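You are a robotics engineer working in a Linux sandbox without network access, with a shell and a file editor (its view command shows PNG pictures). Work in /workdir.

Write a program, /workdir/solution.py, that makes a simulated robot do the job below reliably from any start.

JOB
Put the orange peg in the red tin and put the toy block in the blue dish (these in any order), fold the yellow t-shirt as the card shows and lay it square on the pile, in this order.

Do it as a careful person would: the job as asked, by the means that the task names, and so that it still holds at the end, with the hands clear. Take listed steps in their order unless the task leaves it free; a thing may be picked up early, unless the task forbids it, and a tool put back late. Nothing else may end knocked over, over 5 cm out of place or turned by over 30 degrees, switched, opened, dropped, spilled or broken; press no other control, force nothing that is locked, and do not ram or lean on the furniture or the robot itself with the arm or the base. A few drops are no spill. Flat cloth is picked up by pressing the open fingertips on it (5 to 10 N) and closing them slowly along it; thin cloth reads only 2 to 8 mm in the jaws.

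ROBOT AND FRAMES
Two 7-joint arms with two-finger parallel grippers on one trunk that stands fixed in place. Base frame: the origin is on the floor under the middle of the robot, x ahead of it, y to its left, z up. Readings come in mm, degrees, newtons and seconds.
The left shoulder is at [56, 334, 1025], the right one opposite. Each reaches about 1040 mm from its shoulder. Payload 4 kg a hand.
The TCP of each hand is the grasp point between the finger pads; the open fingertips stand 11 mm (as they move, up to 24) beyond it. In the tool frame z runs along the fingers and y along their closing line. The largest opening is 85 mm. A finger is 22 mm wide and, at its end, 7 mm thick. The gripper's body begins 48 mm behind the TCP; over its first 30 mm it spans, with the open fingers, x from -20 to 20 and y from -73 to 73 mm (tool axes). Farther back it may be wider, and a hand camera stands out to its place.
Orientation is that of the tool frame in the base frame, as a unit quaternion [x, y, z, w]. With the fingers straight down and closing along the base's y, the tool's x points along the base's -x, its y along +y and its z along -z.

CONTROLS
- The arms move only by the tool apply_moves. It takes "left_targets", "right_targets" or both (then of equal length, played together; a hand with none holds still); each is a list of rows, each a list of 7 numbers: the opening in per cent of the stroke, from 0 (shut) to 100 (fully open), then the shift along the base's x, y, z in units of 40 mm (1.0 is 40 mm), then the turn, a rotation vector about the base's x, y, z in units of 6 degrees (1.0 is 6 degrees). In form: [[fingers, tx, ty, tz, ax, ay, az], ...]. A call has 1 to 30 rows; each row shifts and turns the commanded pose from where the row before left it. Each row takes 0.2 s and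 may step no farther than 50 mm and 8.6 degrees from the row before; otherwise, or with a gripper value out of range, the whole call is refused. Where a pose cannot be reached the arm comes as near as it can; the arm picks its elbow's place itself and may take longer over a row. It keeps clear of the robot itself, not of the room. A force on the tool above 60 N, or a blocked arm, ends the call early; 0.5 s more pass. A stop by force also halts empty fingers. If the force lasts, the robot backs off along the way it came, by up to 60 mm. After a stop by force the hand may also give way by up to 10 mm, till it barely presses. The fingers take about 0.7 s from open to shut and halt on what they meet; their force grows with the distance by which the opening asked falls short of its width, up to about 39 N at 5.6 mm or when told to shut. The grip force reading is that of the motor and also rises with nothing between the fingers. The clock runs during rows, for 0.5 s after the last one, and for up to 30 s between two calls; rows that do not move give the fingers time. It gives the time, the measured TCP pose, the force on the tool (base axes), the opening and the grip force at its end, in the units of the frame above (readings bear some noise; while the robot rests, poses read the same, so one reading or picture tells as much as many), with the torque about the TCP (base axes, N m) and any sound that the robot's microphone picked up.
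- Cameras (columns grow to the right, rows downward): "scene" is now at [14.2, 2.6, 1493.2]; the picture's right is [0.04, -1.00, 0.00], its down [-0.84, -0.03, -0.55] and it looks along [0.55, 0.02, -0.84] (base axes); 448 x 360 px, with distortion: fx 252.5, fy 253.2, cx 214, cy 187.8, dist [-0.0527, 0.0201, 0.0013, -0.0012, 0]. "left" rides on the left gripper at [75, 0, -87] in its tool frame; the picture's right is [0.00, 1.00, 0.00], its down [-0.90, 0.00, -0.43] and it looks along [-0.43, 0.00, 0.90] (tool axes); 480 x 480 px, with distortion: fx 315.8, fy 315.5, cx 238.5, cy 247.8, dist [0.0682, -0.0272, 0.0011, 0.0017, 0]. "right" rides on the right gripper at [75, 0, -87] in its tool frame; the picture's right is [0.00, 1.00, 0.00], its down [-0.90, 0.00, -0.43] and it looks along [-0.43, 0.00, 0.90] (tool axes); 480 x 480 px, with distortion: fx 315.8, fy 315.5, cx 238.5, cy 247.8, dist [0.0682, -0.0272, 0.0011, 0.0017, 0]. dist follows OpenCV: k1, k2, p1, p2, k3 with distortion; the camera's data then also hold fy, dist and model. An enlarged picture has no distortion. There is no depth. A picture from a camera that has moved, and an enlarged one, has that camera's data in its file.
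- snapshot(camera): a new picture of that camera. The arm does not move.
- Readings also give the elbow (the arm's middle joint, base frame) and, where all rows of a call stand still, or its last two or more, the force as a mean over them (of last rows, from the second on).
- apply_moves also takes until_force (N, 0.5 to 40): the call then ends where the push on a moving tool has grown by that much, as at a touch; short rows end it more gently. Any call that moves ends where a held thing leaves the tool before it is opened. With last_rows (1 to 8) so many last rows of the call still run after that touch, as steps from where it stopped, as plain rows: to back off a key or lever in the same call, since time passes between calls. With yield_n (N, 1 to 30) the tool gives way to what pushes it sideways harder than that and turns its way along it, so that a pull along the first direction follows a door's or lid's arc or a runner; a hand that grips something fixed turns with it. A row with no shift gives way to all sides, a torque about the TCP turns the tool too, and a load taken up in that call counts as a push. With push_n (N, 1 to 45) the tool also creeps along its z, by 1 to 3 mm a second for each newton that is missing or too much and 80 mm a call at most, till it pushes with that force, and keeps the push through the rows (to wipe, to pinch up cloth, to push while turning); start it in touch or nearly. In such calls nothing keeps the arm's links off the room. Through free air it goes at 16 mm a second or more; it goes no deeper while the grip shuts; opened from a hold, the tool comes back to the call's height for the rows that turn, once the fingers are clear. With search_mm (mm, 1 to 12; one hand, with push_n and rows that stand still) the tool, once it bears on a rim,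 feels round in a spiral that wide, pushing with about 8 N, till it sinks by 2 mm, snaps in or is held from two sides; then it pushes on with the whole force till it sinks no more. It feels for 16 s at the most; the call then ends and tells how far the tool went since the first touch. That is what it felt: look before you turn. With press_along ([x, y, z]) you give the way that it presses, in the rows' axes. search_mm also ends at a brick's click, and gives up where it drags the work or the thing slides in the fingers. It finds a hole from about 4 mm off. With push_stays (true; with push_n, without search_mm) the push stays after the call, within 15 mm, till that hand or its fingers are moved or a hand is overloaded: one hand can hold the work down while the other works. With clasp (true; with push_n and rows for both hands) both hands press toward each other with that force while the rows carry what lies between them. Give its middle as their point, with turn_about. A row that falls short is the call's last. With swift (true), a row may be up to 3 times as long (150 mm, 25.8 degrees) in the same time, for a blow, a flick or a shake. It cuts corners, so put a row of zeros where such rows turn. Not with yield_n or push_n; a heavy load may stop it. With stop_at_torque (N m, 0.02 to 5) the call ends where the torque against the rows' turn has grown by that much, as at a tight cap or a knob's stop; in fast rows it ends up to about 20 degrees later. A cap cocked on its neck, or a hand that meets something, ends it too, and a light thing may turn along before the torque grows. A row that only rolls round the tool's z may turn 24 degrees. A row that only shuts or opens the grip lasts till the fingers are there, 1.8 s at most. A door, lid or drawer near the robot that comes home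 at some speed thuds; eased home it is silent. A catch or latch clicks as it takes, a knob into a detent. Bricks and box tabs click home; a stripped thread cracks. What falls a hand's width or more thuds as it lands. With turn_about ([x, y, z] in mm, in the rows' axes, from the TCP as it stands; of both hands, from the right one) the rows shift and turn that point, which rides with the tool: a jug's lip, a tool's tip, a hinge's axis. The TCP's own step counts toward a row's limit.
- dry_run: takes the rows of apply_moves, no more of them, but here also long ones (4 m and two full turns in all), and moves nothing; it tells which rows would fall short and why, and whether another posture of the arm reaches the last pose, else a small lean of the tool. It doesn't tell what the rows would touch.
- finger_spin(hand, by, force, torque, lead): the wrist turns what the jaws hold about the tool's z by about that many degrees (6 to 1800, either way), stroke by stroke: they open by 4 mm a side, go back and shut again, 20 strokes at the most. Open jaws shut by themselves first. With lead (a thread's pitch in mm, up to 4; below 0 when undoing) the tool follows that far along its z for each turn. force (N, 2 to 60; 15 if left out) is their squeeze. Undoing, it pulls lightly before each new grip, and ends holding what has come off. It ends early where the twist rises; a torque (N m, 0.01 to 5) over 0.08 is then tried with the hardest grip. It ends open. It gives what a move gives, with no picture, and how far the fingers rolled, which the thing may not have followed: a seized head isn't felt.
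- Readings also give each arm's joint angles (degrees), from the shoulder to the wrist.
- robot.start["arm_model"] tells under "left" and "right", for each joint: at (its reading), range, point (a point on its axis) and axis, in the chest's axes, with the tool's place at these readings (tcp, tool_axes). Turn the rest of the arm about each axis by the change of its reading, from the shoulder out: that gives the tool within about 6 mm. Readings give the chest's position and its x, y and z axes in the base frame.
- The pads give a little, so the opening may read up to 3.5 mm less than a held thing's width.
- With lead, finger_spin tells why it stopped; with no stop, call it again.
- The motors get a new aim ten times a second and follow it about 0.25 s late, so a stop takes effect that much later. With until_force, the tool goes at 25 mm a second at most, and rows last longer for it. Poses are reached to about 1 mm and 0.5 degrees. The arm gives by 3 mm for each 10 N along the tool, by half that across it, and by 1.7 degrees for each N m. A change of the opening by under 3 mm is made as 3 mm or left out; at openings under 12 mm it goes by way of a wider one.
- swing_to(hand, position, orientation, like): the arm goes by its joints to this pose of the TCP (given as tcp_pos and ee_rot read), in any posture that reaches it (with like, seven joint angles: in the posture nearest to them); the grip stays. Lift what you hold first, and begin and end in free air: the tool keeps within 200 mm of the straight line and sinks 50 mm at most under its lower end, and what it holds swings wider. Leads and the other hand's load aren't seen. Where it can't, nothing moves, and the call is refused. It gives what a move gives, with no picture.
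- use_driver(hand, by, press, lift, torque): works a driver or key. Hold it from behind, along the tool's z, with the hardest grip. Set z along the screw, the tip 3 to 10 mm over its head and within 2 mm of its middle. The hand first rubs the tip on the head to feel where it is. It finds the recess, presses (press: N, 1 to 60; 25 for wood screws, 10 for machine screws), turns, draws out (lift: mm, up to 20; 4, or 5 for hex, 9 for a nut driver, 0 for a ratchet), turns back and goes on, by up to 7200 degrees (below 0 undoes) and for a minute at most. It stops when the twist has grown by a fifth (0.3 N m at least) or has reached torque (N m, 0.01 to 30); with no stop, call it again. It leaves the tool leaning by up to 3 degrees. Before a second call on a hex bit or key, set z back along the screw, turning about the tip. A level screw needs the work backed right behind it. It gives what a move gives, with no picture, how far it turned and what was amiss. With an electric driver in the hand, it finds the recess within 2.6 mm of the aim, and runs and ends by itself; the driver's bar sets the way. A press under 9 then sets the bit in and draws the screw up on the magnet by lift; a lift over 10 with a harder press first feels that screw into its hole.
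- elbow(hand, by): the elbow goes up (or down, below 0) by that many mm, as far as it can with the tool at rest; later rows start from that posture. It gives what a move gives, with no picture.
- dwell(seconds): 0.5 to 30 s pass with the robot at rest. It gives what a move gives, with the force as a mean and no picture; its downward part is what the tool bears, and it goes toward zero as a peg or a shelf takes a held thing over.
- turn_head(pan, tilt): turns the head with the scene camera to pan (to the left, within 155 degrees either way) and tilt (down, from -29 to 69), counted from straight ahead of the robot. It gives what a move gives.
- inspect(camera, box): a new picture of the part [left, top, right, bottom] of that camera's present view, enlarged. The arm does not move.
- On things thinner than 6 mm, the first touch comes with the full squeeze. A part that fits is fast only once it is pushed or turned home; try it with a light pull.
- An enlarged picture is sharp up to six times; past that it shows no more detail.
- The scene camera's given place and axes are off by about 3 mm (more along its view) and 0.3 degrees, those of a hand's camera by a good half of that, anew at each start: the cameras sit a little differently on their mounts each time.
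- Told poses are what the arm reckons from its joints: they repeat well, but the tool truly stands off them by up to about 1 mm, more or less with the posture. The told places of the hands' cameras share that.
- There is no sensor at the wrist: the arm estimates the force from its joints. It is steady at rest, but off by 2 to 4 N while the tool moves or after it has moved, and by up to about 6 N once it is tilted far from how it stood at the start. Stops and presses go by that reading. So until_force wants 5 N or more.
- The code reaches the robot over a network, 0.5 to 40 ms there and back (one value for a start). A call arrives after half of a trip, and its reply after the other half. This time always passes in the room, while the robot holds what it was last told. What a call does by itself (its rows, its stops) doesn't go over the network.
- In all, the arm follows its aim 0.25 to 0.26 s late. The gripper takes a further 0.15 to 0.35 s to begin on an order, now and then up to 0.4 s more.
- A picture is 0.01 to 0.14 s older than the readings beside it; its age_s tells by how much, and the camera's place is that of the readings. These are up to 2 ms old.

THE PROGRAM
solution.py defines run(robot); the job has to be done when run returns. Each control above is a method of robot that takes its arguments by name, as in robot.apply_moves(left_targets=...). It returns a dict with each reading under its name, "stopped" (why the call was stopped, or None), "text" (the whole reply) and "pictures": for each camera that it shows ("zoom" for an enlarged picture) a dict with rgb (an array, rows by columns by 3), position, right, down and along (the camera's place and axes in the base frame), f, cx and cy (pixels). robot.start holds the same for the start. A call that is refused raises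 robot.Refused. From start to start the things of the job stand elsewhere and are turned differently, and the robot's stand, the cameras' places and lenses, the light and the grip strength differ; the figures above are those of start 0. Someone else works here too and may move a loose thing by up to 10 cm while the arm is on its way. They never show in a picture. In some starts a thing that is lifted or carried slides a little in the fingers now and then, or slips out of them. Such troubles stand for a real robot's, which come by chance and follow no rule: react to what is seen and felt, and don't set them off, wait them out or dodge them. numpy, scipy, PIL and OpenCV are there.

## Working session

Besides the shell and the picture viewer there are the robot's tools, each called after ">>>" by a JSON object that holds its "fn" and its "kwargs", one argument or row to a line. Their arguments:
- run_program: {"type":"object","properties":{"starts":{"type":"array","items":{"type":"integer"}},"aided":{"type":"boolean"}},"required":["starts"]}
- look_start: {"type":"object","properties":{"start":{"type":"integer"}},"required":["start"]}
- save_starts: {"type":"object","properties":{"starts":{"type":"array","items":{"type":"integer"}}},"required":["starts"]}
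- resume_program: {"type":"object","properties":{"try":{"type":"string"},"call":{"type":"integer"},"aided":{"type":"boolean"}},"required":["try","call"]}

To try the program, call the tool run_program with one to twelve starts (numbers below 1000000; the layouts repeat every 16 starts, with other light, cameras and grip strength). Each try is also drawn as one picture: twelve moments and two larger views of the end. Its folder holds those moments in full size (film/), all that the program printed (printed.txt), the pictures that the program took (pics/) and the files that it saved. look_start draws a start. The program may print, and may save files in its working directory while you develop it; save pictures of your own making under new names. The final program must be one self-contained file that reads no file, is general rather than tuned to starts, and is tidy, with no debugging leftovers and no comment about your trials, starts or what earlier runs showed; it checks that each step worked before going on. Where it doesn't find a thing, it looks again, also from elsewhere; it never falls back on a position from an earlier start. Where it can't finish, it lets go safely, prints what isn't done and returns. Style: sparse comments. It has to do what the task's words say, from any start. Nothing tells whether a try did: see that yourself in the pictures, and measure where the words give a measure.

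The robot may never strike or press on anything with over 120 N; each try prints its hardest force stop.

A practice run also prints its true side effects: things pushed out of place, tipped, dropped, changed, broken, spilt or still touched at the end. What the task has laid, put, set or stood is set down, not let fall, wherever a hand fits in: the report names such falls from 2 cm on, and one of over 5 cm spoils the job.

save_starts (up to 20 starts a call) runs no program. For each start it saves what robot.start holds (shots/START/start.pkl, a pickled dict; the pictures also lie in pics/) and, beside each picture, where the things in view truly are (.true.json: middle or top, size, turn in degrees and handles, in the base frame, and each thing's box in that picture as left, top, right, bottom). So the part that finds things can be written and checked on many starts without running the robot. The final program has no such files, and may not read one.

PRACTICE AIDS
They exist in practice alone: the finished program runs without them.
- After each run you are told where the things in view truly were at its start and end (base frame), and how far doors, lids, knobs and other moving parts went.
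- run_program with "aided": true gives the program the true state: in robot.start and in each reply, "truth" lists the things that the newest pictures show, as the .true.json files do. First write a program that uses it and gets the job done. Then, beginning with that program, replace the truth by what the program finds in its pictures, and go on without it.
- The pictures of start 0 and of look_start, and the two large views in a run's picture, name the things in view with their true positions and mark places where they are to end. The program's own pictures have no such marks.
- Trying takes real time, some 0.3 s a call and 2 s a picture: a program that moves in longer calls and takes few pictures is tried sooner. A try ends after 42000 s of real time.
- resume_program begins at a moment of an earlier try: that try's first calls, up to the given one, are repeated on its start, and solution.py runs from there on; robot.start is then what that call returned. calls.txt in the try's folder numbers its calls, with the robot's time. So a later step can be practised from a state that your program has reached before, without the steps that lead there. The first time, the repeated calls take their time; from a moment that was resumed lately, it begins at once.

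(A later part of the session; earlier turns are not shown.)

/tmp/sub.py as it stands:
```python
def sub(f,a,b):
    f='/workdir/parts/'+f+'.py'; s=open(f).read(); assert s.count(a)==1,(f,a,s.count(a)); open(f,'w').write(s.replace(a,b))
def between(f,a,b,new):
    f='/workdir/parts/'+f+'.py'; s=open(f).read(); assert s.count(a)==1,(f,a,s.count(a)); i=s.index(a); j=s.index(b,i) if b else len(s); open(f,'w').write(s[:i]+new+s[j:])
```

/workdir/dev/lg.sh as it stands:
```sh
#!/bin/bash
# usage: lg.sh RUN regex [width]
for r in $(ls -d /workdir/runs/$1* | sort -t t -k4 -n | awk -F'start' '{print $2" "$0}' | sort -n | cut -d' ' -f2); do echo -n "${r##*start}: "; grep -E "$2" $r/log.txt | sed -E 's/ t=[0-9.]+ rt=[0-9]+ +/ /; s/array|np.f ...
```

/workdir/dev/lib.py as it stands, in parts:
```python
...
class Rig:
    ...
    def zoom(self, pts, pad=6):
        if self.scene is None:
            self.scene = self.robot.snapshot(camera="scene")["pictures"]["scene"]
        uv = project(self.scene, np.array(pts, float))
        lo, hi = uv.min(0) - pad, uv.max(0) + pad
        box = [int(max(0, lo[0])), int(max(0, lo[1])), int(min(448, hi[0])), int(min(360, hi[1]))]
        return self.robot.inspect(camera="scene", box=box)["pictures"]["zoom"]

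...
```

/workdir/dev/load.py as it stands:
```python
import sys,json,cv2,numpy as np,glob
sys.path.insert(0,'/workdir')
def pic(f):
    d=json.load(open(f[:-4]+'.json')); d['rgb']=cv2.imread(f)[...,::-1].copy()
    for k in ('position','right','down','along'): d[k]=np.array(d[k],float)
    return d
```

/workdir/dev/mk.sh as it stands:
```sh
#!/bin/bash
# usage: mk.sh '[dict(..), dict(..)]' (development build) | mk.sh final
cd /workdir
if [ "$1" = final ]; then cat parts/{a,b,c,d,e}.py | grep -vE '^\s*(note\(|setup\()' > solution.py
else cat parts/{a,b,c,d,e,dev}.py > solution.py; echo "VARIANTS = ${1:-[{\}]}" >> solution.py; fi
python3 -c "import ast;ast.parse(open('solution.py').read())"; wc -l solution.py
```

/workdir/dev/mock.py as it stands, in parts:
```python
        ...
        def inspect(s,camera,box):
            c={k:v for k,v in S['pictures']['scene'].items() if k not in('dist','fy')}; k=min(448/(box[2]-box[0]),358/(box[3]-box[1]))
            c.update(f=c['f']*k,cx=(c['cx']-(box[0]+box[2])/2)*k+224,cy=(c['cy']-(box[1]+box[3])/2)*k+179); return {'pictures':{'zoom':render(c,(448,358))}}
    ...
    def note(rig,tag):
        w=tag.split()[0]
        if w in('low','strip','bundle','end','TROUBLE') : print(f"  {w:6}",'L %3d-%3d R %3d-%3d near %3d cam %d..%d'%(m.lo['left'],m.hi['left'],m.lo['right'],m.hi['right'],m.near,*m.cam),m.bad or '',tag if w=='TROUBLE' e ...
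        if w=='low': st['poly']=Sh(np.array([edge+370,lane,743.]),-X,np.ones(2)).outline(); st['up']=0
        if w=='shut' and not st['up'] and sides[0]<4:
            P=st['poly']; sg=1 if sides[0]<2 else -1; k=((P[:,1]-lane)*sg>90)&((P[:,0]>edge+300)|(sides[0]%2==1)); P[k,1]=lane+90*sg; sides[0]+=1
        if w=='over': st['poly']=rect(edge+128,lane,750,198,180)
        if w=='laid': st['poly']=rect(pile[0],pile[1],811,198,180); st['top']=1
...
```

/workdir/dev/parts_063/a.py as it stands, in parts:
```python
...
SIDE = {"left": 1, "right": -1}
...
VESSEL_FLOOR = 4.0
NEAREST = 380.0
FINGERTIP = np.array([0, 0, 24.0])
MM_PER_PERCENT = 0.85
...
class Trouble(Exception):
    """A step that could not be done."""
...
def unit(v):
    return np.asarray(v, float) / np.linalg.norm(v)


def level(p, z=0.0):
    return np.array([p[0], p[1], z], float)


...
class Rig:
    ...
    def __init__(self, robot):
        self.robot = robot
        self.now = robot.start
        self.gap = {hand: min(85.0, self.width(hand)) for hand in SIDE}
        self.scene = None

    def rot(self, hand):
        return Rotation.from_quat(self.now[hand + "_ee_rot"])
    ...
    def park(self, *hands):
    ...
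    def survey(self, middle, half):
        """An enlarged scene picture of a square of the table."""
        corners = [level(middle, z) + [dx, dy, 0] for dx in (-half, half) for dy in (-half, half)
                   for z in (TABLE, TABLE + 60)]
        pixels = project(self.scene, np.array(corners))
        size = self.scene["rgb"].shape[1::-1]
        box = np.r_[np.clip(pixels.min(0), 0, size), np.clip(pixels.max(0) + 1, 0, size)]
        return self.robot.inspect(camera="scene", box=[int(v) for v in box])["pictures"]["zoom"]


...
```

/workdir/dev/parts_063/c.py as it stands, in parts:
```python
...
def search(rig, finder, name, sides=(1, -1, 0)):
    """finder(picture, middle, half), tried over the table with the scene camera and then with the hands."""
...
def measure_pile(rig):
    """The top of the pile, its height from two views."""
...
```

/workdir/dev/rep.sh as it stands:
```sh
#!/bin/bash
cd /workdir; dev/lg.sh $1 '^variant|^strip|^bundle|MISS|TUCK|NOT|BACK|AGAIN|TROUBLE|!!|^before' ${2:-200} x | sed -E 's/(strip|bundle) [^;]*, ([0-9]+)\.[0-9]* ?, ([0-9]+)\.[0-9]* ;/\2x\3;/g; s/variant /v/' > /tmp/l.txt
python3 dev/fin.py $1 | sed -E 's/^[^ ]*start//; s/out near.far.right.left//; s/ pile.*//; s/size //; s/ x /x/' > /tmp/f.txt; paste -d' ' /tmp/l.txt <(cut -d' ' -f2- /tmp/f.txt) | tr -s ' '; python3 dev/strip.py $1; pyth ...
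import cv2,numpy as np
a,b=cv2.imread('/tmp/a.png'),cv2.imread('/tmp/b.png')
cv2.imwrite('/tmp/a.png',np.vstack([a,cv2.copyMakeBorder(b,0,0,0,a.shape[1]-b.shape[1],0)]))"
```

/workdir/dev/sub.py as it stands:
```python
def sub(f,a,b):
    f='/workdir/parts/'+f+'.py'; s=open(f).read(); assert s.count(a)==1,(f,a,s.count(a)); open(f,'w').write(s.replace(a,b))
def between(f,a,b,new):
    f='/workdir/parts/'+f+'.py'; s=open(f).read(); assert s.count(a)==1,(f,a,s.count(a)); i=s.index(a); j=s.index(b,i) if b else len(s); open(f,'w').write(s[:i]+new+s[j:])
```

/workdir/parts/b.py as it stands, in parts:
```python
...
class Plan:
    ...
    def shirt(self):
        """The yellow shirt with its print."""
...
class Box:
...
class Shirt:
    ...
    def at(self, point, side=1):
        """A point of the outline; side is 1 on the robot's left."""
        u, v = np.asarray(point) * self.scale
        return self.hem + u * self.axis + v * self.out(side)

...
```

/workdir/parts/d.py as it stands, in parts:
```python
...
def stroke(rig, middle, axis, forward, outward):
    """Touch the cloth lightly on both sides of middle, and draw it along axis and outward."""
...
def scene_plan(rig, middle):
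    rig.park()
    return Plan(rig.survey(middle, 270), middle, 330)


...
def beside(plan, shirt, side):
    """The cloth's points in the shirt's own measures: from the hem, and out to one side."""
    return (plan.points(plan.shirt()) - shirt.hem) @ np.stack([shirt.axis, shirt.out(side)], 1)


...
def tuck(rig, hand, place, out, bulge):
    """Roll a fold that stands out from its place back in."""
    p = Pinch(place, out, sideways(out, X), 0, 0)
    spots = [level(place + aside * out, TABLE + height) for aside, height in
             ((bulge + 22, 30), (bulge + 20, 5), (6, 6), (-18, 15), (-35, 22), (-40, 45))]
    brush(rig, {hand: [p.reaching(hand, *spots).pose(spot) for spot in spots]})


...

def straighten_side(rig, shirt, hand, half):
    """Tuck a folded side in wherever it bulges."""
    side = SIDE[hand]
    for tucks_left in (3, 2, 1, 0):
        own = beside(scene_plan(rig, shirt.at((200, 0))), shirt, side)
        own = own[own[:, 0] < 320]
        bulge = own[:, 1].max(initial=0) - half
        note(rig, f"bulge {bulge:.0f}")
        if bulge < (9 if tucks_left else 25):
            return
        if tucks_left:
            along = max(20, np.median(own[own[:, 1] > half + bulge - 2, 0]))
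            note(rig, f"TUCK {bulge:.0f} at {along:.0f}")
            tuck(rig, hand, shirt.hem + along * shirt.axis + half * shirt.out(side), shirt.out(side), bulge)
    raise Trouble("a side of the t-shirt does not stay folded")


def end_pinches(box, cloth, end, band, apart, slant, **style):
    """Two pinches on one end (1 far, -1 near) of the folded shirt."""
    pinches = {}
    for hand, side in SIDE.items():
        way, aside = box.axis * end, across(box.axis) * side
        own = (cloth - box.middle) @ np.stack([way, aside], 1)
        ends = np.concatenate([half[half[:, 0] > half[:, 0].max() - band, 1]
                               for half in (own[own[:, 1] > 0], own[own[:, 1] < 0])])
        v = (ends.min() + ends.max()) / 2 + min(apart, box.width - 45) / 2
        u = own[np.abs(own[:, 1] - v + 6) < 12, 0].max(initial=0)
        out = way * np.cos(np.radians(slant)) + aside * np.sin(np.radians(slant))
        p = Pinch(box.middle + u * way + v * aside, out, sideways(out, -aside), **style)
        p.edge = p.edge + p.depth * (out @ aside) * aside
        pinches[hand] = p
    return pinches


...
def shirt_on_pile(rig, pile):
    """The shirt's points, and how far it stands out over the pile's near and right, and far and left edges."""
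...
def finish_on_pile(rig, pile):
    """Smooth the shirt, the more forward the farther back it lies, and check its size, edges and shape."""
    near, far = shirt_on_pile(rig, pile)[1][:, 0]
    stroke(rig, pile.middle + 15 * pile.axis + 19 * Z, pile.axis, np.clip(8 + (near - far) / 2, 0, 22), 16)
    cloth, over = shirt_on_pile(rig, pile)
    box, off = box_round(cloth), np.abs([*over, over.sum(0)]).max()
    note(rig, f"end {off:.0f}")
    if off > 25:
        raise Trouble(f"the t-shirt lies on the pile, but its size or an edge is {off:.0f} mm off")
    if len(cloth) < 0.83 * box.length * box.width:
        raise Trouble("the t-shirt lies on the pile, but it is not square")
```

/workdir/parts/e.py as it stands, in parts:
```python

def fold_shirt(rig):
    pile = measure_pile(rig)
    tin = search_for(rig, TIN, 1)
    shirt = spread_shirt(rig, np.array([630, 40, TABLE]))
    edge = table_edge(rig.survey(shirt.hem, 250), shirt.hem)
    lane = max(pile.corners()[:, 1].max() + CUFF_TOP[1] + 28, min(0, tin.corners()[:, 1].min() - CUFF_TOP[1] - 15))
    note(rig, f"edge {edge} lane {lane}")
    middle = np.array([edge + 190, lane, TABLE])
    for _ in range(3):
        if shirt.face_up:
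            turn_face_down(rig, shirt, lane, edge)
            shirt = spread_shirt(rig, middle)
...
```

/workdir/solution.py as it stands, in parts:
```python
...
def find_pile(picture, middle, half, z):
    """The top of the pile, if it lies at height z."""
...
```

View /tmp/a.png

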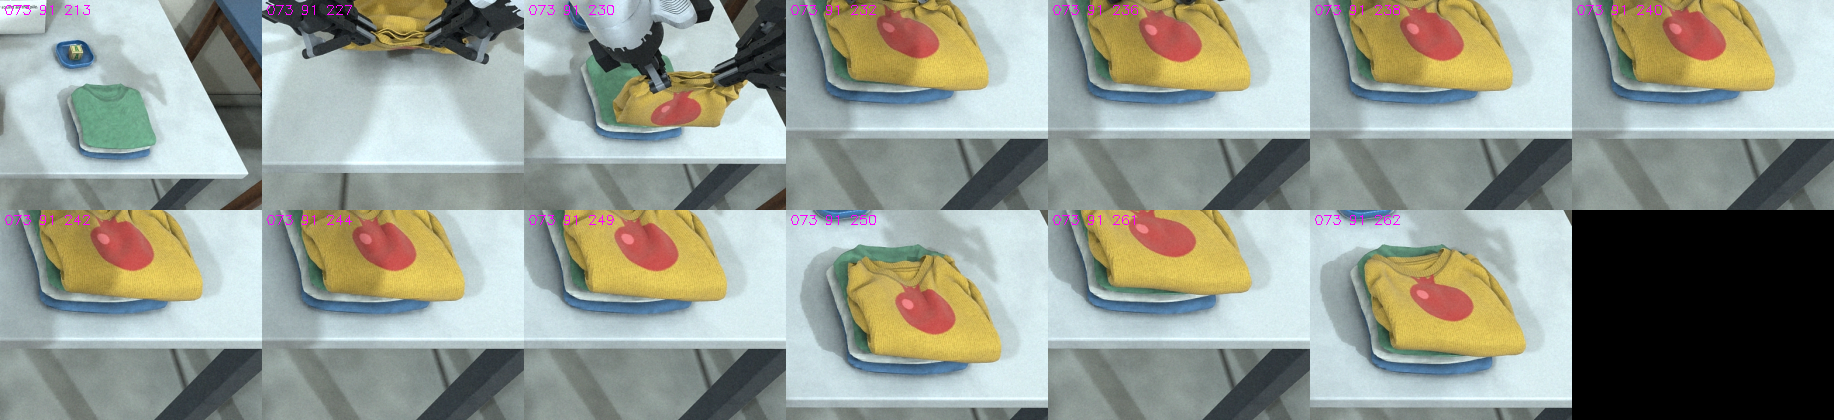

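```bash
cd /workdir && cat parts/c.py | sed -n '1,172p' | awk '/^def (search_for|look_down|measure_pile|stow)/{p=1} /^def /&&!/search_for|look_down|measure_pile|stow/{p=0} p'; grep -B3 -A2 AGAIN runs/073_start107/log.txt | cut -c1-170; cat > /tmp/t.py <<'E'
import sys,re; sys.path[:0]=['/workdir/dev','/workdir']
from load import *
from solution import *
for r in sorted(glob.glob('/workdir/runs/073*'),key=lambda r:int(r.split('start')[-1])):
    n=int(r.split('start')[-1]); L=open(r+'/log.txt').read()
    m=np.array([float(v) for v in re.search(r'^pile Box\(middle=array\(\[(.*?)\]',L,re.M)[1].split(',')])
    for f in sorted(glob.glob(r+'/pics/*zoom.png')):
        if int(f.split('/')[-1][:3])<60: continue
        p=pic(f); b=find_pile(p,m,160,m[2])
        if b and b.length>185 and b.width>165:
            print(n,m,(b.middle-m)[:2].round(),round(b.length),round(b.width),re.findall(r'^offset (\[.*?\])',L,re.M)[0],re.findall(r'^look (\S+)',L,re.M)); break
E
python3 /tmp/t.py
```

```text
def look_down(rig, hand, middle, radius, height, facing=None):
    """A picture from the hand's camera, from straight above, with the fingers out of the way."""
    facing = shoulder_line(hand, middle) if facing is None else facing
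    rot = attitude(facing, 25)
    tip = level(middle, TABLE + height - 132) - facing * max(radius - 10, 35)
    rig.travel({hand: (within_reach(hand, tip, rot), rot)}, tip[2])
    return rig.snapshot(hand)


def search_for(rig, kind, side):
    return search(rig, lambda *view: find(kind, *view), kind.name, (side, -side, 0))


def measure_pile(rig):
    """The top of the pile, its height from two views."""
    for height in (330, 380, 420):
        pile = search_pile(rig)
        views = [look_down(rig, "right", pile.middle + Y * y, 100, height, X) for y in (70, -70)]
        (_, left, eye), (_, right, _) = (view["position"] for view in views)
        z = pile.middle[2]
        for _ in range(2):
            boxes = [find_pile(view, pile.middle, 200, z) for view in views]
            if None in boxes:
                break
            z = eye - (eye - z) * (left - right) / (left - right - (boxes[0].middle - boxes[1].middle)[1])
        if None not in boxes and abs(z - pile.middle[2]) < 40:
            # The outline is that of the top shirt's rounded edge, half way up its thickness.
            return Box(level((boxes[0].middle + boxes[1].middle) / 2, z + 12), unit(boxes[0].axis + boxes[1].axis),
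                       boxes[0].length + 7, boxes[0].width + 7)
    raise Trouble("the pile could not be measured")


def stow(rig, kind, vessel, side):
    """Put a thing into its vessel."""
    for _ in range(6):
        pile, target, box = search_pile(rig), search_for(rig, vessel, side), search_for(rig, kind, side)
        hand = "left" if (target.middle + box.middle)[1] > 0 else "right"
        try:
            target = close_look(rig, hand, vessel, target)
            box = target and close_look(rig, hand, kind, box)
            if not box:
                continue
            if pick(rig, hand, kind, box, vessel, target, pile):
                placed = set_down(rig, hand, kind, vessel, target, pile)
            else:
                placed = target.distance(box.middle) == 0
            if placed and lies_in(rig, hand, kind, vessel, target):
                return
        except Trouble:
            if rig.holds(hand):
                raise
        note(rig, "AGAIN")
    raise Trouble(f"the {kind.name} is not in the {vessel.name}")
variant 0 
picked t=28.7 rt=28  | l [474, 318, 766] F[0, 1, -2] w0.0
AGAIN t=28.7 rt=28  | l [474, 318, 766] F[0, 1, -2] w0.0
picked t=44.8 rt=47  | l [519, 387, 765] F[-1, 0, -2] w18.4
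vessel 6 t=46.7 rt=50  | l [660, 383, 817] F[-1, 0, -1] w18.4
83 [ 579.82 -329.09  802.38] [-18.   7.] 187 172 [14.5, 15.5] ['-7.5', '-9.5']
84 [ 527.5  -331.25  803.2 ] [-12.   8.] 188 171 [8.5, 6.5] ['-5.5', '-6.5']
86 [ 528.09 -382.07  800.79] [-8.  4.] 191 175 [2.5, 5.5] ['-3.5', '-6.5']
91 [ 528.5  -332.    798.75] [-1.  4.] 189 173 [-4.5, -3.5] ['1.5', '-7.5']
95 [ 529.37 -331.53  803.78] [-5.  8.] 188 172 [-3.5, -1.5] ['-6.5', '-11.5']
96 [ 531.5  -282.75  802.16] [-9.  8.] 190 173 [-0.5, 4.5] ['-8.5', '-11.5']
98 [ 530.61 -332.82  802.51] [-12.  10.] 189 174 [6.5, 9.5] ['-3.5', '-7.5']
99 [ 574.21 -331.77  798.24] [-1.  2.] 191 174 [1.5, -0.5] ['-11.5', '-12.5']
100 [ 529.75 -333.    799.11] [-9.  7.] 190 174 [4.5, 7.5] ['-2.5', '-5.5']
101 [ 530.   -331.5   803.74] [-12.  11.] 187 171 [4.5, 9.5] ['-0.5', '-4.5']
102 [ 528.58 -381.32  798.09] [-11.   6.] 189 173 [6.5, 7.5] ['-9.5', '-11.5']
107 [ 528.5  -331.5   800.97] [-11.   7.] 188 173 [3.5, 7.5] ['-7.5', '-7.5']
```

```bash
cd /workdir/dev && python3 - <<'E'
from sub import *
sub('a','''        self.scene = None
''','''        self.scene = None
        self.squint = Rotation.identity()
''')
sub('a','''        return self.robot.inspect(camera="scene", box=[int(v) for v in box])["pictures"]["zoom"]
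''','''        picture = self.robot.inspect(camera="scene", box=[int(v) for v in box])["pictures"]["zoom"]
        return {**picture, **{axis: self.squint.apply(picture[axis]) for axis in ("right", "down", "along")}}

    def align(self, seen, measured):
        """Correct the scene camera's axes by a point that a hand's camera has measured."""
        if np.linalg.norm(seen - measured) < 20:
            rays = [unit(point - self.scene["position"]) for point in (seen, measured)]
            self.squint = Rotation.from_rotvec(np.cross(*rays)) * self.squint
''')
sub('e','''def fold_shirt(rig):
    pile = measure_pile(rig)
''','''def fold_shirt(rig):
    pile = measure_pile(rig)
    align_scene(rig, pile)
''')
sub('c','''            # The outline is that of the top shirt's rounded edge, half way up its thickness.
            return Box(level((boxes[0].middle + boxes[1].middle) / 2, z + 12), unit(boxes[0].axis + boxes[1].axis),
                       boxes[0].length + 7, boxes[0].width + 7)
    raise Trouble("the pile could not be measured")
''','''            return Box(level((boxes[0].middle + boxes[1].middle) / 2, z + PILE_ROUNDING),
                       unit(boxes[0].axis + boxes[1].axis), boxes[0].length + 7, boxes[0].width + 7)
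    raise Trouble("the pile could not be measured")


def align_scene(rig, pile):
    rig.park()
    outline = pile.middle - Z * PILE_ROUNDING
    seen = find_pile(rig.survey(outline, 200), outline, 200, outline[2])
    if seen:
        rig.align(seen.middle, outline)
''')
sub('a','''NEAREST = 380.0
''','''PILE_ROUNDING = 12.0
NEAREST = 380.0
''')
sub('d','((bulge + 22, 30), (bulge + 20, 5), (6, 6), (-18, 15), (-35, 22), (-40, 45))','((bulge + 22, 30), (bulge + 20, 5), (7, 6), (-15, 13), (-40, 19), (-45, 45))')
between('d','def straighten_side','def end_pinches','''def straighten_side(rig, shirt, hand, half):
    """Tuck a folded side in at its middle, and then wherever it bulges."""
    out, along, bulge = shirt.out(SIDE[hand]), 130, 20
    for _ in range(4):
        tuck(rig, hand, shirt.hem + along * shirt.axis + half * out, out, bulge)
        own = beside(scene_plan(rig, shirt.at((200, 0))), shirt, SIDE[hand])
        own = own[own[:, 0] < 320]
        bulge = own[:, 1].max(initial=0) - half
        note(rig, f"bulge {bulge:.0f}")
        if bulge < 9:
            return
        along = max(20, np.median(own[own[:, 1] > half + bulge - 2, 0]))
        note(rig, f"TUCK {bulge:.0f} at {along:.0f}")
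    if bulge > 25:
        raise Trouble("a side of the t-shirt does not stay folded")


''')
sub('d','''    near, far = shirt_on_pile(rig, pile)[1][:, 0]
    stroke(rig, pile.middle + 15 * pile.axis + 19 * Z, pile.axis, np.clip(8 + (near - far) / 2, 0, 22), 16)
    cloth, over = shirt_on_pile(rig, pile)
''','''    cloth, over = shirt_on_pile(rig, pile)
    for outward in (16, 3, 3):
        forward = np.clip(8 + (over[0, 0] - over[1, 0]) / 2, 0, 22)
        stroke(rig, pile.middle + 15 * pile.axis + 19 * Z, pile.axis, forward, outward)
        cloth, over = shirt_on_pile(rig, pile)
        if over[0, 0] - over[1, 0] < 14:
            break
        note(rig, f"STROKE AGAIN {over.ravel().round()}")
''')
E
cd ..; dev/mk.sh; timeout 500 python3 dev/mock.py 3 2>&1 | tail -5 | cut -c1-200
```

```text
1268 solution.py
start 3
  low    L 372-709 R 364-711 near 155 cam -180..0  
  strip  L 333-719 R 348-717 near 167 cam -115..28 {'left/shake<let_go<fold_side': 719, 'left/<genexpr><move<go': 716, 'right/shake<let_go<fold_side': 717} 
  bundle L 419-699 R 458-703 near 135 cam -115..0  
  end    L 378-713 R 329-677 near  84 cam -103..0  
```

>>> {"fn": "run_program", "kwargs": {
  "starts": [84,91,100,103,104,105,106,108,109,110,111,112]
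}}

```text
start 84: the program ran to its end; ended at 382 s after 248 calls; force stops 0; side effects: none; picture: runs/074_start84/film.png
truly, at the start (base frame, mm): orange peg middle [518.0, 287.0, 748.0], turned 12.0 degrees; red tin top [655.0, 385.0, 744.0], turned -90.0 degrees; toy block middle [693.0, -256.0, 756.0], turned 173.0 degrees; blue dish top [695.0, -370.0, 744.0], turned -90.0 degrees; yellow t-shirt middle [616.0, 59.0, 742.0], its own corners (two of the hem, then the upper outer ends) [[406.0, 203.0, 742.0], [416.0, -98.0, 742.0], [725.0, -167.0, 743.0], [709.0, 293.0, 743.0]], the middle of its top edge [796.0, 65.0, 742.0], 100% lying open; folded green t-shirt middle [531.0, -330.0, 791.0], turned -90.0 degrees; folded cream t-shirt middle [532.0, -325.0, 770.0], turned -89.0 degrees; folded blue t-shirt middle [527.0, -331.0, 750.0], turned -91.0 degrees; red tin middle [655.0, 385.0, 760.0], turned -90.0 degrees; blue dish middle [695.0, -370.0, 750.0], turned -90.0 degrees
truly, at the end (base frame, mm): orange peg middle [654.0, 385.0, 752.0], turned 10.0 degrees; red tin top [655.0, 385.0, 744.0], turned -90.0 degrees; toy block middle [695.0, -370.0, 760.0], turned 87.0 degrees; blue dish top [695.0, -370.0, 744.0], turned -90.0 degrees; yellow t-shirt middle [517.0, -334.0, 814.0], its own corners (two of the hem, then the upper outer ends) [[588.0, -294.0, 814.0], [595.0, -359.0, 811.0], [525.0, -270.0, 811.0], [541.0, -382.0, 814.0]], the middle of its top edge [611.0, -340.0, 802.0], 25% lying open; folded green t-shirt middle [531.0, -330.0, 791.0], turned -90.0 degrees; folded cream t-shirt middle [532.0, -325.0, 770.0], turned -89.0 degrees; folded blue t-shirt middle [527.0, -331.0, 750.0], turned -91.0 degrees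; red tin middle [655.0, 385.0, 760.0], turned -90.0 degrees; blue dish middle [695.0, -370.0, 750.0], turned -90.0 degrees

start 91: the program ran to its end; ended at 356 s after 228 calls; force stops 0; side effects: none; picture: runs/074_start91/film.png
truly, at the start (base frame, mm): orange peg middle [473.0, 322.0, 748.0], turned -24.0 degrees; red tin top [655.0, 385.0, 744.0], turned -90.0 degrees; toy block middle [561.0, -155.0, 756.0], turned -71.0 degrees; blue dish top [770.0, -289.0, 744.0], turned 100.0 degrees; yellow t-shirt middle [625.0, 40.0, 742.0], its own corners (two of the hem, then the upper outer ends) [[420.0, 191.0, 742.0], [420.0, -111.0, 743.0], [726.0, -190.0, 743.0], [726.0, 270.0, 743.0]], the middle of its top edge [805.0, 40.0, 742.0], 100% lying open; folded green t-shirt middle [530.0, -330.0, 791.0], turned -90.0 degrees; folded cream t-shirt middle [532.0, -325.0, 770.0], turned -89.0 degrees; folded blue t-shirt middle [527.0, -331.0, 750.0], turned -91.0 degrees; red tin middle [655.0, 385.0, 760.0], turned -90.0 degrees
truly, at the end (base frame, mm): orange peg middle [657.0, 384.0, 752.0], turned 9.0 degrees; red tin top [655.0, 385.0, 744.0], turned -90.0 degrees; toy block middle [769.0, -290.0, 760.0], turned -86.0 degrees; blue dish top [770.0, -289.0, 744.0], turned 100.0 degrees; yellow t-shirt middle [526.0, -334.0, 813.0], its own corners (two of the hem, then the upper outer ends) [[609.0, -314.0, 810.0], [612.0, -364.0, 810.0], [536.0, -285.0, 810.0], [551.0, -384.0, 815.0]], the middle of its top edge [624.0, -318.0, 806.0], 27% lying open; folded green t-shirt middle [531.0, -330.0, 791.0], turned -90.0 degrees; folded cream t-shirt middle [532.0, -325.0, 770.0], turned -89.0 degrees; folded blue t-shirt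 middle [527.0, -331.0, 750.0], turned -91.0 degrees; red tin middle [655.0, 385.0, 760.0], turned -90.0 degrees

start 100: the program ran to its end; ended at 355 s after 230 calls; force stops 0; side effects: none; picture: runs/074_start100/film.png
truly, at the start (base frame, mm): orange peg middle [518.0, 287.0, 748.0], turned 12.0 degrees; red tin top [655.0, 385.0, 744.0], turned -90.0 degrees; toy block middle [693.0, -256.0, 756.0], turned 173.0 degrees; blue dish top [695.0, -370.0, 744.0], turned -90.0 degrees; yellow t-shirt middle [616.0, 59.0, 742.0], its own corners (two of the hem, then the upper outer ends) [[406.0, 203.0, 742.0], [416.0, -98.0, 742.0], [725.0, -167.0, 743.0], [709.0, 293.0, 743.0]], the middle of its top edge [796.0, 65.0, 742.0], 100% lying open; red tin middle [655.0, 385.0, 760.0], turned -90.0 degrees; folded green t-shirt middle [531.0, -330.0, 791.0], turned -90.0 degrees; folded cream t-shirt middle [532.0, -325.0, 770.0], turned -89.0 degrees; folded blue t-shirt middle [527.0, -331.0, 750.0], turned -91.0 degrees
truly, at the end (base frame, mm): orange peg middle [656.0, 383.0, 752.0], turned 9.0 degrees; red tin top [655.0, 385.0, 744.0], turned -90.0 degrees; toy block middle [697.0, -372.0, 760.0], turned 87.0 degrees; blue dish top [695.0, -370.0, 744.0], turned -90.0 degrees; yellow t-shirt middle [517.0, -336.0, 814.0], its own corners (two of the hem, then the upper outer ends) [[601.0, -306.0, 812.0], [596.0, -368.0, 810.0], [531.0, -300.0, 809.0], [540.0, -373.0, 817.0]], the middle of its top edge [604.0, -336.0, 808.0], 26% lying open; folded green t-shirt middle [531.0, -330.0, 791.0], turned -90.0 degrees; folded cream t-shirt middle [532.0, -325.0, 770.0], turned -89.0 degrees; folded blue t-shirt middle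 [527.0, -331.0, 750.0], turned -91.0 degrees; red tin middle [655.0, 385.0, 760.0], turned -90.0 degrees; blue dish middle [695.0, -370.0, 750.0], turned -90.0 degrees

start 103: the program ran to its end; ended at 364 s after 230 calls; force stops 0; side effects: none; picture: runs/074_start103/film.png
truly, at the start (base frame, mm): orange peg middle [493.0, 303.0, 748.0], turned -118.0 degrees; red tin top [614.0, 363.0, 744.0], turned 75.0 degrees; toy block middle [586.0, -161.0, 756.0], turned 158.0 degrees; blue dish top [695.0, -370.0, 744.0], turned -90.0 degrees; yellow t-shirt middle [625.0, 40.0, 742.0], its own corners (two of the hem, then the upper outer ends) [[420.0, 191.0, 742.0], [420.0, -111.0, 743.0], [726.0, -190.0, 743.0], [726.0, 270.0, 743.0]], the middle of its top edge [805.0, 40.0, 742.0], 100% lying open; red tin middle [614.0, 363.0, 760.0], turned 75.0 degrees; folded green t-shirt middle [530.0, -330.0, 791.0], turned -90.0 degrees; folded cream t-shirt middle [532.0, -325.0, 770.0], turned -89.0 degrees; folded blue t-shirt middle [527.0, -331.0, 750.0], turned -91.0 degrees
truly, at the end (base frame, mm): orange peg middle [618.0, 363.0, 752.0], turned 179.0 degrees; red tin top [614.0, 363.0, 744.0], turned 75.0 degrees; toy block middle [693.0, -371.0, 760.0], turned 177.0 degrees; blue dish top [695.0, -370.0, 744.0], turned -90.0 degrees; yellow t-shirt middle [515.0, -333.0, 815.0], its own corners (two of the hem, then the upper outer ends) [[606.0, -328.0, 811.0], [595.0, -366.0, 809.0], [534.0, -292.0, 810.0], [536.0, -369.0, 819.0]], the middle of its top edge [606.0, -327.0, 814.0], 26% lying open; folded green t-shirt middle [531.0, -330.0, 791.0], turned -90.0 degrees; folded cream t-shirt middle [532.0, -325.0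, 770.0], turned -89.0 degrees; folded blue t-shirt middle [527.0, -331.0, 750.0], turned -91.0 degrees; red tin middle [614.0, 363.0, 760.0], turned 75.0 degrees; blue dish middle [695.0, -370.0, 750.0], turned -90.0 degrees

start 104: the program ran to its end; ended at 361 s after 226 calls; force stops 0; side effects: none; picture: runs/074_start104/film.png
truly, at the start (base frame, mm): orange peg middle [476.0, 276.0, 748.0], turned -175.0 degrees; red tin top [655.0, 335.0, 744.0], turned -90.0 degrees; toy block middle [749.0, -312.0, 756.0], turned 1.0 degrees; blue dish top [695.0, -420.0, 744.0], turned -90.0 degrees; yellow t-shirt middle [625.0, -10.0, 742.0], its own corners (two of the hem, then the upper outer ends) [[420.0, 141.0, 742.0], [420.0, -161.0, 743.0], [726.0, -240.0, 743.0], [726.0, 220.0, 743.0]], the middle of its top edge [805.0, -10.0, 742.0], 100% lying open; red tin middle [655.0, 335.0, 760.0], turned -90.0 degrees; folded green t-shirt middle [531.0, -380.0, 791.0], turned -90.0 degrees; folded cream t-shirt middle [532.0, -375.0, 770.0], turned -89.0 degrees; folded blue t-shirt middle [527.0, -381.0, 750.0], turned -91.0 degrees
truly, at the end (base frame, mm): orange peg middle [659.0, 332.0, 752.0], turned -176.0 degrees; red tin top [655.0, 335.0, 744.0], turned -90.0 degrees; toy block middle [695.0, -420.0, 760.0], turned 82.0 degrees; blue dish top [695.0, -420.0, 744.0], turned -90.0 degrees; yellow t-shirt middle [523.0, -389.0, 813.0], its own corners (two of the hem, then the upper outer ends) [[607.0, -362.0, 810.0], [619.0, -418.0, 808.0], [515.0, -328.0, 810.0], [534.0, -430.0, 813.0]], the middle of its top edge [620.0, -394.0, 808.0], 26% lying open; folded green t-shirt middle [531.0, -380.0, 791.0], turned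 -90.0 degrees; folded cream t-shirt middle [532.0, -375.0, 770.0], turned -89.0 degrees; folded blue t-shirt middle [527.0, -381.0, 750.0], turned -91.0 degrees; blue dish middle [695.0, -420.0, 750.0], turned -90.0 degrees; red tin middle [655.0, 335.0, 760.0], turned -90.0 degrees

start 105: the program ran to its end; ended at 357 s after 220 calls; force stops 0; side effects: none; picture: runs/074_start105/film.png
truly, at the start (base frame, mm): orange peg middle [451.0, 206.0, 748.0], turned -103.0 degrees; red tin top [655.0, 285.0, 744.0], turned -90.0 degrees; toy block middle [728.0, -354.0, 756.0], turned 131.0 degrees; blue dish top [695.0, -470.0, 744.0], turned -90.0 degrees; yellow t-shirt middle [626.0, -39.0, 742.0], its own corners (two of the hem, then the upper outer ends) [[418.0, 107.0, 742.0], [424.0, -194.0, 742.0], [732.0, -267.0, 743.0], [722.0, 193.0, 743.0]], the middle of its top edge [806.0, -35.0, 742.0], 100% lying open; folded green t-shirt middle [530.0, -430.0, 791.0], turned -90.0 degrees; folded cream t-shirt middle [532.0, -425.0, 770.0], turned -89.0 degrees; folded blue t-shirt middle [527.0, -431.0, 750.0], turned -91.0 degrees; red tin middle [655.0, 285.0, 760.0], turned -90.0 degrees
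truly, at the end (base frame, mm): orange peg middle [654.0, 287.0, 752.0], turned 176.0 degrees; red tin top [655.0, 285.0, 744.0], turned -90.0 degrees; toy block middle [695.0, -471.0, 760.0], turned 78.0 degrees; blue dish top [695.0, -470.0, 744.0], turned -90.0 degrees; yellow t-shirt middle [522.0, -433.0, 813.0], its own corners (two of the hem, then the upper outer ends) [[601.0, -389.0, 810.0], [610.0, -455.0, 811.0], [549.0, -403.0, 806.0], [544.0, -481.0, 816.0]], the middle of its top edge [616.0, -430.0, 807.0], 27% lying open; folded green t-shirt middle [531.0, -430.0, 791.0], turned -90.0 degrees; folded cream t-shirt middle [532.0, -425.0, 770.0], turned -89.0 degrees; folded blue t-shirt middle [527.0, -431.0, 750.0], turned -91.0 degrees; blue dish middle [695.0, -470.0, 750.0], turned -90.0 degrees; red tin middle [655.0, 285.0, 760.0], turned -90.0 degrees

start 106: the program ran to its end; ended at 356 s after 232 calls; force stops 0; side effects: none; picture: runs/074_start106/film.png
truly, at the start (base frame, mm): orange peg middle [478.0, 402.0, 748.0], turned 177.0 degrees; red tin top [655.0, 285.0, 744.0], turned -90.0 degrees; toy block middle [766.0, -326.0, 756.0], turned 104.0 degrees; blue dish top [695.0, -470.0, 744.0], turned -90.0 degrees; yellow t-shirt middle [639.0, -38.0, 742.0], its own corners (two of the hem, then the upper outer ends) [[437.0, 116.0, 742.0], [431.0, -185.0, 742.0], [735.0, -270.0, 743.0], [744.0, 190.0, 743.0]], the middle of its top edge [819.0, -42.0, 742.0], 100% lying open; red tin middle [655.0, 285.0, 760.0], turned -90.0 degrees; folded green t-shirt middle [530.0, -430.0, 791.0], turned -90.0 degrees; folded cream t-shirt middle [532.0, -425.0, 770.0], turned -89.0 degrees; folded blue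 t-shirt middle [527.0, -431.0, 750.0], turned -91.0 degrees
truly, at the end (base frame, mm): orange peg middle [658.0, 285.0, 752.0], turned 171.0 degrees; red tin top [655.0, 285.0, 744.0], turned -90.0 degrees; toy block middle [695.0, -472.0, 760.0], turned 78.0 degrees; blue dish top [695.0, -470.0, 744.0], turned -90.0 degrees; yellow t-shirt middle [516.0, -438.0, 814.0], its own corners (two of the hem, then the upper outer ends) [[593.0, -403.0, 811.0], [599.0, -466.0, 812.0], [536.0, -383.0, 810.0], [535.0, -484.0, 815.0]], the middle of its top edge [611.0, -441.0, 809.0], 26% lying open; folded green t-shirt middle [531.0, -430.0, 791.0], turned -90.0 degrees; folded cream t-shirt middle [532.0, -425.0, 770.0], turned -89.0 degrees; folded blue t-shirt middle [527.0, -431.0, 750.0], turned -91.0 degrees; blue dish middle [695.0, -470.0, 750.0], turned -90.0 degrees; red tin middle [655.0, 285.0, 760.0], turned -90.0 degrees

start 108: the program ran to its end; ended at 379 s after 239 calls; force stops 0; side effects: none; picture: runs/074_start108/film.png
truly, at the start (base frame, mm): orange peg middle [522.0, 347.0, 748.0], turned -69.0 degrees; red tin top [655.0, 385.0, 744.0], turned -90.0 degrees; toy block middle [722.0, -219.0, 756.0], turned 92.0 degrees; blue dish top [744.0, -325.0, 744.0], turned -180.0 degrees; yellow t-shirt middle [624.0, 67.0, 742.0], its own corners (two of the hem, then the upper outer ends) [[416.0, 213.0, 742.0], [422.0, -88.0, 742.0], [730.0, -161.0, 743.0], [720.0, 299.0, 743.0]], the middle of its top edge [804.0, 71.0, 742.0], 100% lying open; folded green t-shirt middle [546.0, -338.0, 791.0], turned -86.0 degrees; folded cream t-shirt middle [546.0, -330.0, 770.0], turned -85.0 degrees; red tin middle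 [655.0, 385.0, 760.0], turned -90.0 degrees; folded blue t-shirt middle [542.0, -338.0, 750.0], turned -87.0 degrees; blue dish middle [744.0, -325.0, 750.0], turned -180.0 degrees
truly, at the end (base frame, mm): orange peg middle [656.0, 383.0, 752.0], turned 0.0 degrees; red tin top [655.0, 385.0, 744.0], turned -90.0 degrees; toy block middle [746.0, -324.0, 760.0], turned 0.0 degrees; blue dish top [744.0, -325.0, 744.0], turned -180.0 degrees; yellow t-shirt middle [522.0, -340.0, 818.0], its own corners (two of the hem, then the upper outer ends) [[591.0, -321.0, 810.0], [588.0, -355.0, 809.0], [530.0, -306.0, 809.0], [544.0, -370.0, 815.0]], the middle of its top edge [617.0, -333.0, 803.0], 24% lying open; folded green t-shirt middle [546.0, -338.0, 791.0], turned -86.0 degrees; folded cream t-shirt middle [546.0, -330.0, 770.0], turned -85.0 degrees; folded blue t-shirt middle [542.0, -338.0, 750.0], turned -87.0 degrees; red tin middle [655.0, 385.0, 760.0], turned -90.0 degrees

start 109: the program ran to its end; ended at 367 s after 228 calls; force stops 0; side effects: none; picture: runs/074_start109/film.png
truly, at the start (base frame, mm): orange peg middle [599.0, 328.0, 748.0], turned 24.0 degrees; red tin top [568.0, 482.0, 744.0], turned -106.0 degrees; toy block middle [725.0, -206.0, 756.0], turned 108.0 degrees; blue dish top [695.0, -320.0, 744.0], turned -90.0 degrees; yellow t-shirt middle [625.0, 90.0, 742.0], its own corners (two of the hem, then the upper outer ends) [[420.0, 241.0, 742.0], [420.0, -61.0, 743.0], [726.0, -140.0, 743.0], [726.0, 320.0, 743.0]], the middle of its top edge [805.0, 90.0, 742.0], 100% lying open; red tin middle [568.0, 482.0, 760.0], turned -106.0 degrees; folded green t-shirt middle [530.0, -280.0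, 791.0], turned -90.0 degrees; folded cream t-shirt middle [532.0, -275.0, 770.0], turned -89.0 degrees; folded blue t-shirt middle [527.0, -281.0, 750.0], turned -91.0 degrees
truly, at the end (base frame, mm): orange peg middle [571.0, 481.0, 752.0], turned 14.0 degrees; red tin top [568.0, 482.0, 744.0], turned -106.0 degrees; toy block middle [694.0, -321.0, 760.0], turned -179.0 degrees; blue dish top [695.0, -320.0, 744.0], turned -90.0 degrees; yellow t-shirt middle [519.0, -275.0, 813.0], its own corners (two of the hem, then the upper outer ends) [[603.0, -259.0, 808.0], [604.0, -321.0, 812.0], [530.0, -229.0, 811.0], [536.0, -304.0, 812.0]], the middle of its top edge [613.0, -287.0, 808.0], 26% lying open; red tin middle [568.0, 482.0, 760.0], turned -106.0 degrees; folded green t-shirt middle [531.0, -280.0, 791.0], turned -90.0 degrees; folded cream t-shirt middle [532.0, -275.0, 770.0], turned -89.0 degrees; folded blue t-shirt middle [527.0, -281.0, 750.0], turned -91.0 degrees; blue dish middle [695.0, -320.0, 750.0], turned -90.0 degrees

start 110: the program ran to its end; ended at 419 s after 261 calls; force stops 0; side effects: none; picture: runs/074_start110/film.png
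truly, at the start (base frame, mm): orange peg middle [550.0, 394.0, 748.0], turned -68.0 degrees; red tin top [655.0, 435.0, 744.0], turned -90.0 degrees; toy block middle [727.0, -188.0, 756.0], turned 77.0 degrees; blue dish top [695.0, -320.0, 744.0], turned -90.0 degrees; yellow t-shirt middle [622.0, 119.0, 742.0], its own corners (two of the hem, then the upper outer ends) [[415.0, 267.0, 742.0], [419.0, -34.0, 742.0], [726.0, -110.0, 743.0], [720.0, 350.0, 743.0]], the middle of its top edge [802.0, 121.0, 742.0], 100% lying open; red tin middle [655.0, 435.0, 760.0], turned -90.0 degrees; folded green t-shirt middle [530.0, -280.0, 791.0], turned -90.0 degrees; folded cream t-shirt middle [532.0, -275.0, 770.0], turned -89.0 degrees; folded blue t-shirt middle [527.0, -281.0, 750.0], turned -91.0 degrees; blue dish middle [695.0, -320.0, 750.0], turned -90.0 degrees
truly, at the end (base frame, mm): orange peg middle [656.0, 433.0, 752.0], turned 9.0 degrees; red tin top [655.0, 435.0, 744.0], turned -90.0 degrees; toy block middle [693.0, -323.0, 760.0], turned 91.0 degrees; blue dish top [695.0, -320.0, 744.0], turned -90.0 degrees; yellow t-shirt middle [479.0, -269.0, 804.0], its own corners (two of the hem, then the upper outer ends) [[583.0, -271.0, 802.0], [585.0, -303.0, 802.0], [381.0, -349.0, 725.0], [382.0, -248.0, 739.0]], the middle of its top edge [468.0, -190.0, 779.0], 33% lying open; red tin middle [655.0, 435.0, 760.0], turned -90.0 degrees; folded green t-shirt middle [531.0, -280.0, 791.0], turned -90.0 degrees; folded cream t-shirt middle [532.0, -275.0, 770.0], turned -89.0 degrees; folded blue t-shirt middle [527.0, -281.0, 750.0], turned -91.0 degrees; blue dish middle [695.0, -320.0, 750.0], turned -90.0 degrees
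Not done: folding the t-shirt on to the pile (the t-shirt does not lie front up on the pile).

start 111: the program ran to its end; ended at 368 s after 228 calls; force stops 0; side effects: none; picture: runs/074_start111/film.png
truly, at the start (base frame, mm): orange peg middle [517.0, 438.0, 748.0], turned 131.0 degrees; red tin top [655.0, 385.0, 744.0], turned -90.0 degrees; toy block middle [728.0, -273.0, 756.0], turned -43.0 degrees; blue dish top [695.0, -370.0, 744.0], turned -90.0 degrees; yellow t-shirt middle [633.0, 57.0, 742.0], its own corners (two of the hem, then the upper outer ends) [[441.0, 224.0, 742.0], [416.0, -76.0, 742.0], [714.0, -180.0, 743.0], [752.0, 279.0, 743.0]], the middle of its top edge [812.0, 43.0, 742.0], 100% lying open; folded green t-shirt middle [530.0, -330.0, 791.0], turned -90.0 degrees; folded cream t-shirt middle [532.0, -325.0, 770.0], turned -89.0 degrees; folded blue t-shirt middle [527.0, -331.0, 750.0], turned -91.0 degrees; red tin middle [655.0, 385.0, 760.0], turned -90.0 degrees; blue dish middle [695.0, -370.0, 750.0], turned -90.0 degrees
truly, at the end (base frame, mm): orange peg middle [661.0, 386.0, 752.0], turned -173.0 degrees; red tin top [655.0, 385.0, 744.0], turned -90.0 degrees; toy block middle [694.0, -370.0, 760.0], turned -93.0 degrees; blue dish top [695.0, -370.0, 744.0], turned -90.0 degrees; yellow t-shirt middle [515.0, -333.0, 815.0], its own corners (two of the hem, then the upper outer ends) [[590.0, -316.0, 811.0], [585.0, -356.0, 811.0], [531.0, -295.0, 814.0], [539.0, -379.0, 822.0]], the middle of its top edge [611.0, -324.0, 804.0], 27% lying open; folded green t-shirt middle [531.0, -330.0, 791.0], turned -90.0 degrees; folded cream t-shirt middle [532.0, -325.0, 770.0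], turned -89.0 degrees; folded blue t-shirt middle [527.0, -331.0, 750.0], turned -91.0 degrees; red tin middle [655.0, 385.0, 760.0], turned -90.0 degrees; blue dish middle [695.0, -370.0, 750.0], turned -90.0 degrees

start 112: the program ran to its end; ended at 360 s after 232 calls; force stops 0; side effects: none; picture: runs/074_start112/film.png
truly, at the start (base frame, mm): orange peg middle [529.0, 347.0, 748.0], turned -12.0 degrees; red tin top [655.0, 435.0, 744.0], turned -90.0 degrees; toy block middle [752.0, -198.0, 756.0], turned -147.0 degrees; blue dish top [695.0, -320.0, 744.0], turned -90.0 degrees; yellow t-shirt middle [640.0, 113.0, 742.0], its own corners (two of the hem, then the upper outer ends) [[443.0, 274.0, 742.0], [427.0, -27.0, 742.0], [729.0, -123.0, 743.0], [753.0, 337.0, 743.0]], the middle of its top edge [820.0, 103.0, 742.0], 100% lying open; red tin middle [655.0, 435.0, 760.0], turned -90.0 degrees; folded green t-shirt middle [530.0, -280.0, 791.0], turned -90.0 degrees; folded cream t-shirt middle [532.0, -275.0, 770.0], turned -89.0 degrees; folded blue t-shirt middle [527.0, -281.0, 750.0], turned -91.0 degrees
truly, at the end (base frame, mm): orange peg middle [657.0, 432.0, 752.0], turned 5.0 degrees; red tin top [655.0, 435.0, 744.0], turned -90.0 degrees; toy block middle [695.0, -320.0, 760.0], turned -178.0 degrees; blue dish top [695.0, -320.0, 744.0], turned -90.0 degrees; yellow t-shirt middle [514.0, -279.0, 813.0], its own corners (two of the hem, then the upper outer ends) [[606.0, -250.0, 811.0], [608.0, -313.0, 811.0], [514.0, -234.0, 810.0], [526.0, -325.0, 815.0]], the middle of its top edge [610.0, -274.0, 809.0], 28% lying open; red tin middle [655.0, 435.0, 760.0], turned -90.0 degrees;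 folded green t-shirt middle [531.0, -280.0, 791.0], turned -90.0 degrees; folded cream t-shirt middle [532.0, -275.0, 770.0], turned -89.0 degrees; folded blue t-shirt middle [527.0, -281.0, 750.0], turned -91.0 degrees; blue dish middle [695.0, -320.0, 750.0], turned -90.0 degrees
```

```bash
cd /workdir && dev/rep.sh 074; dev/lg.sh 074 '^offset|^bulge' 150 x | sed 's/offset //g'
```

```text
84: v0 ;AGAIN STOP stopped in row 12 left hand: the held thing left the tool; the commanded pose is now the measured ;404x171;bundle 537.5, 35.5, 748. , [-4 -4 2 -5] 191x178 turn -1 fill 0.91
91: v0 ;395x167;208x172; [-8 10 4 1] 195x183 turn 3 fill 0.91
100: v0 ;403x178;216x182; [-3 -7 -3 0] 188x177 turn 0 fill 0.93
103: v0 ;388x173;198x172; [-1 -9 3 4] 182x186 turn -3 fill 0.92
104: v0 ;397x158;203x168; [ -1 8 -3 -16] 199x163 turn 3 fill 0.91
105: v0 ;389x174;207x191; [-8 7 5 1] 195x185 turn -2 fill 0.90
106: v0 ;393x171;208x177; [-4 -3 3 -6] 193x181 turn -1 fill 0.90
108: v0 ;390x182;207x181;STROKE AGAIN -0. -0. -18. 11. ; [ -2 -14 0 11] 177x191 turn -3 fill 0.87
109: v0 ;397x174;207x176; [ 0 -4 -4 11] 192x180 turn -3 fill 0.91
110: v0 ;403x178;323x179;175x197;PUT BACK ;PUT BACK no end
111: v0 ;394x174;213x178; [-5 -2 0 -4] 192x178 turn 1 fill 0.92
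112: v0 ;396x167;205x179; [ 2 -6 -1 0] 194x179 turn -0 fill 0.93
84 v0 0.95 0.96 -1/161 -0/170 1/163 collar -12
91 v0 0.95 0.96 3/157 1/165 -0/165 collar 4
100 v0 0.96 0.96 2/161 -0/169 1/174 collar -0
103 v0 0.95 0.97 -0/155 -0/163 -1/173 collar 2
104 v0 0.97 0.97 -1/152 0/155 -2/150 collar -15
105 v0 0.95 0.96 4/169 -2/167 -3/172 collar -8
106 v0 0.95 0.96 4/165 -5/161 1/168 collar -8
/workdir/runs/074_start108 ValueError('zero-size array to reduction operation maximum which has no identity')
109 v0 0.96 0.96 -6/166 -3/167 4/174 collar -3
110 v0 0.96 0.95 4/177 5/178 11/156 collar -6
111 v0 0.94 0.97 5/155 3/168 -1/174 collar 7
112 v0 0.95 0.97 -2/160 0/167 2/166 collar -6
84: 4.5, 2.5 ;5.5 ;-6.5 ;-3.5 ;-11.5 ;bulge -2 ;bulge -4 ;
91: 4.5, 3.5 ;3.5 ;-11.5 ;-1.5 ;-10.5 ;bulge -6 ;bulge 2 ;
100: 2.5, 3.5 ;-0.5 ;-5.5 ;0.5 ;-12.5 ;bulge -3 ;bulge 5 ;
103: 2.5, 3.5 ;-0.5 ;-9.5 ;1.5 ;-11.5 ;bulge 0 ;bulge 2 ;
104: 0.5, 4.5 ;-4.5 ;-10.5 ;2.5 ;-10.5 ;bulge -1 ;bulge -9 ;
105: 7.5, 8.5 ;0.5 ;-11.5 ;2.5 ;-7.5 ;bulge 5 ;bulge 2 ;
106: 6.5, 6.5 ;3.5 ;-7.5 ;-0.5 ;-7.5 ;bulge -2 ;bulge 1 ;
108: 7.5, 6.5 ;2.5 ;-7.5 ;-1.5 ;-7.5 ;bulge 2 ;bulge 6 ;
109: 3.5, 3.5 ;1.5 ;-12.5 ;1.5 ;-9.5 ;bulge 1 ;bulge 4 ;
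110: 3.5, 6.5 ;2.5 ;-8.5 ;1.5 ;-10.5 ;bulge -4 ;bulge 8 ;
111: 7.5, 7.5 ;1.5 ;-3.5 ;-3.5 ;-9.5 ;bulge -5 ;bulge 6 ;
112: 5.5, 4.5 ;1.5 ;-10.5 ;-0.5 ;-10.5 ;bulge -4 ;bulge -1 ;
```

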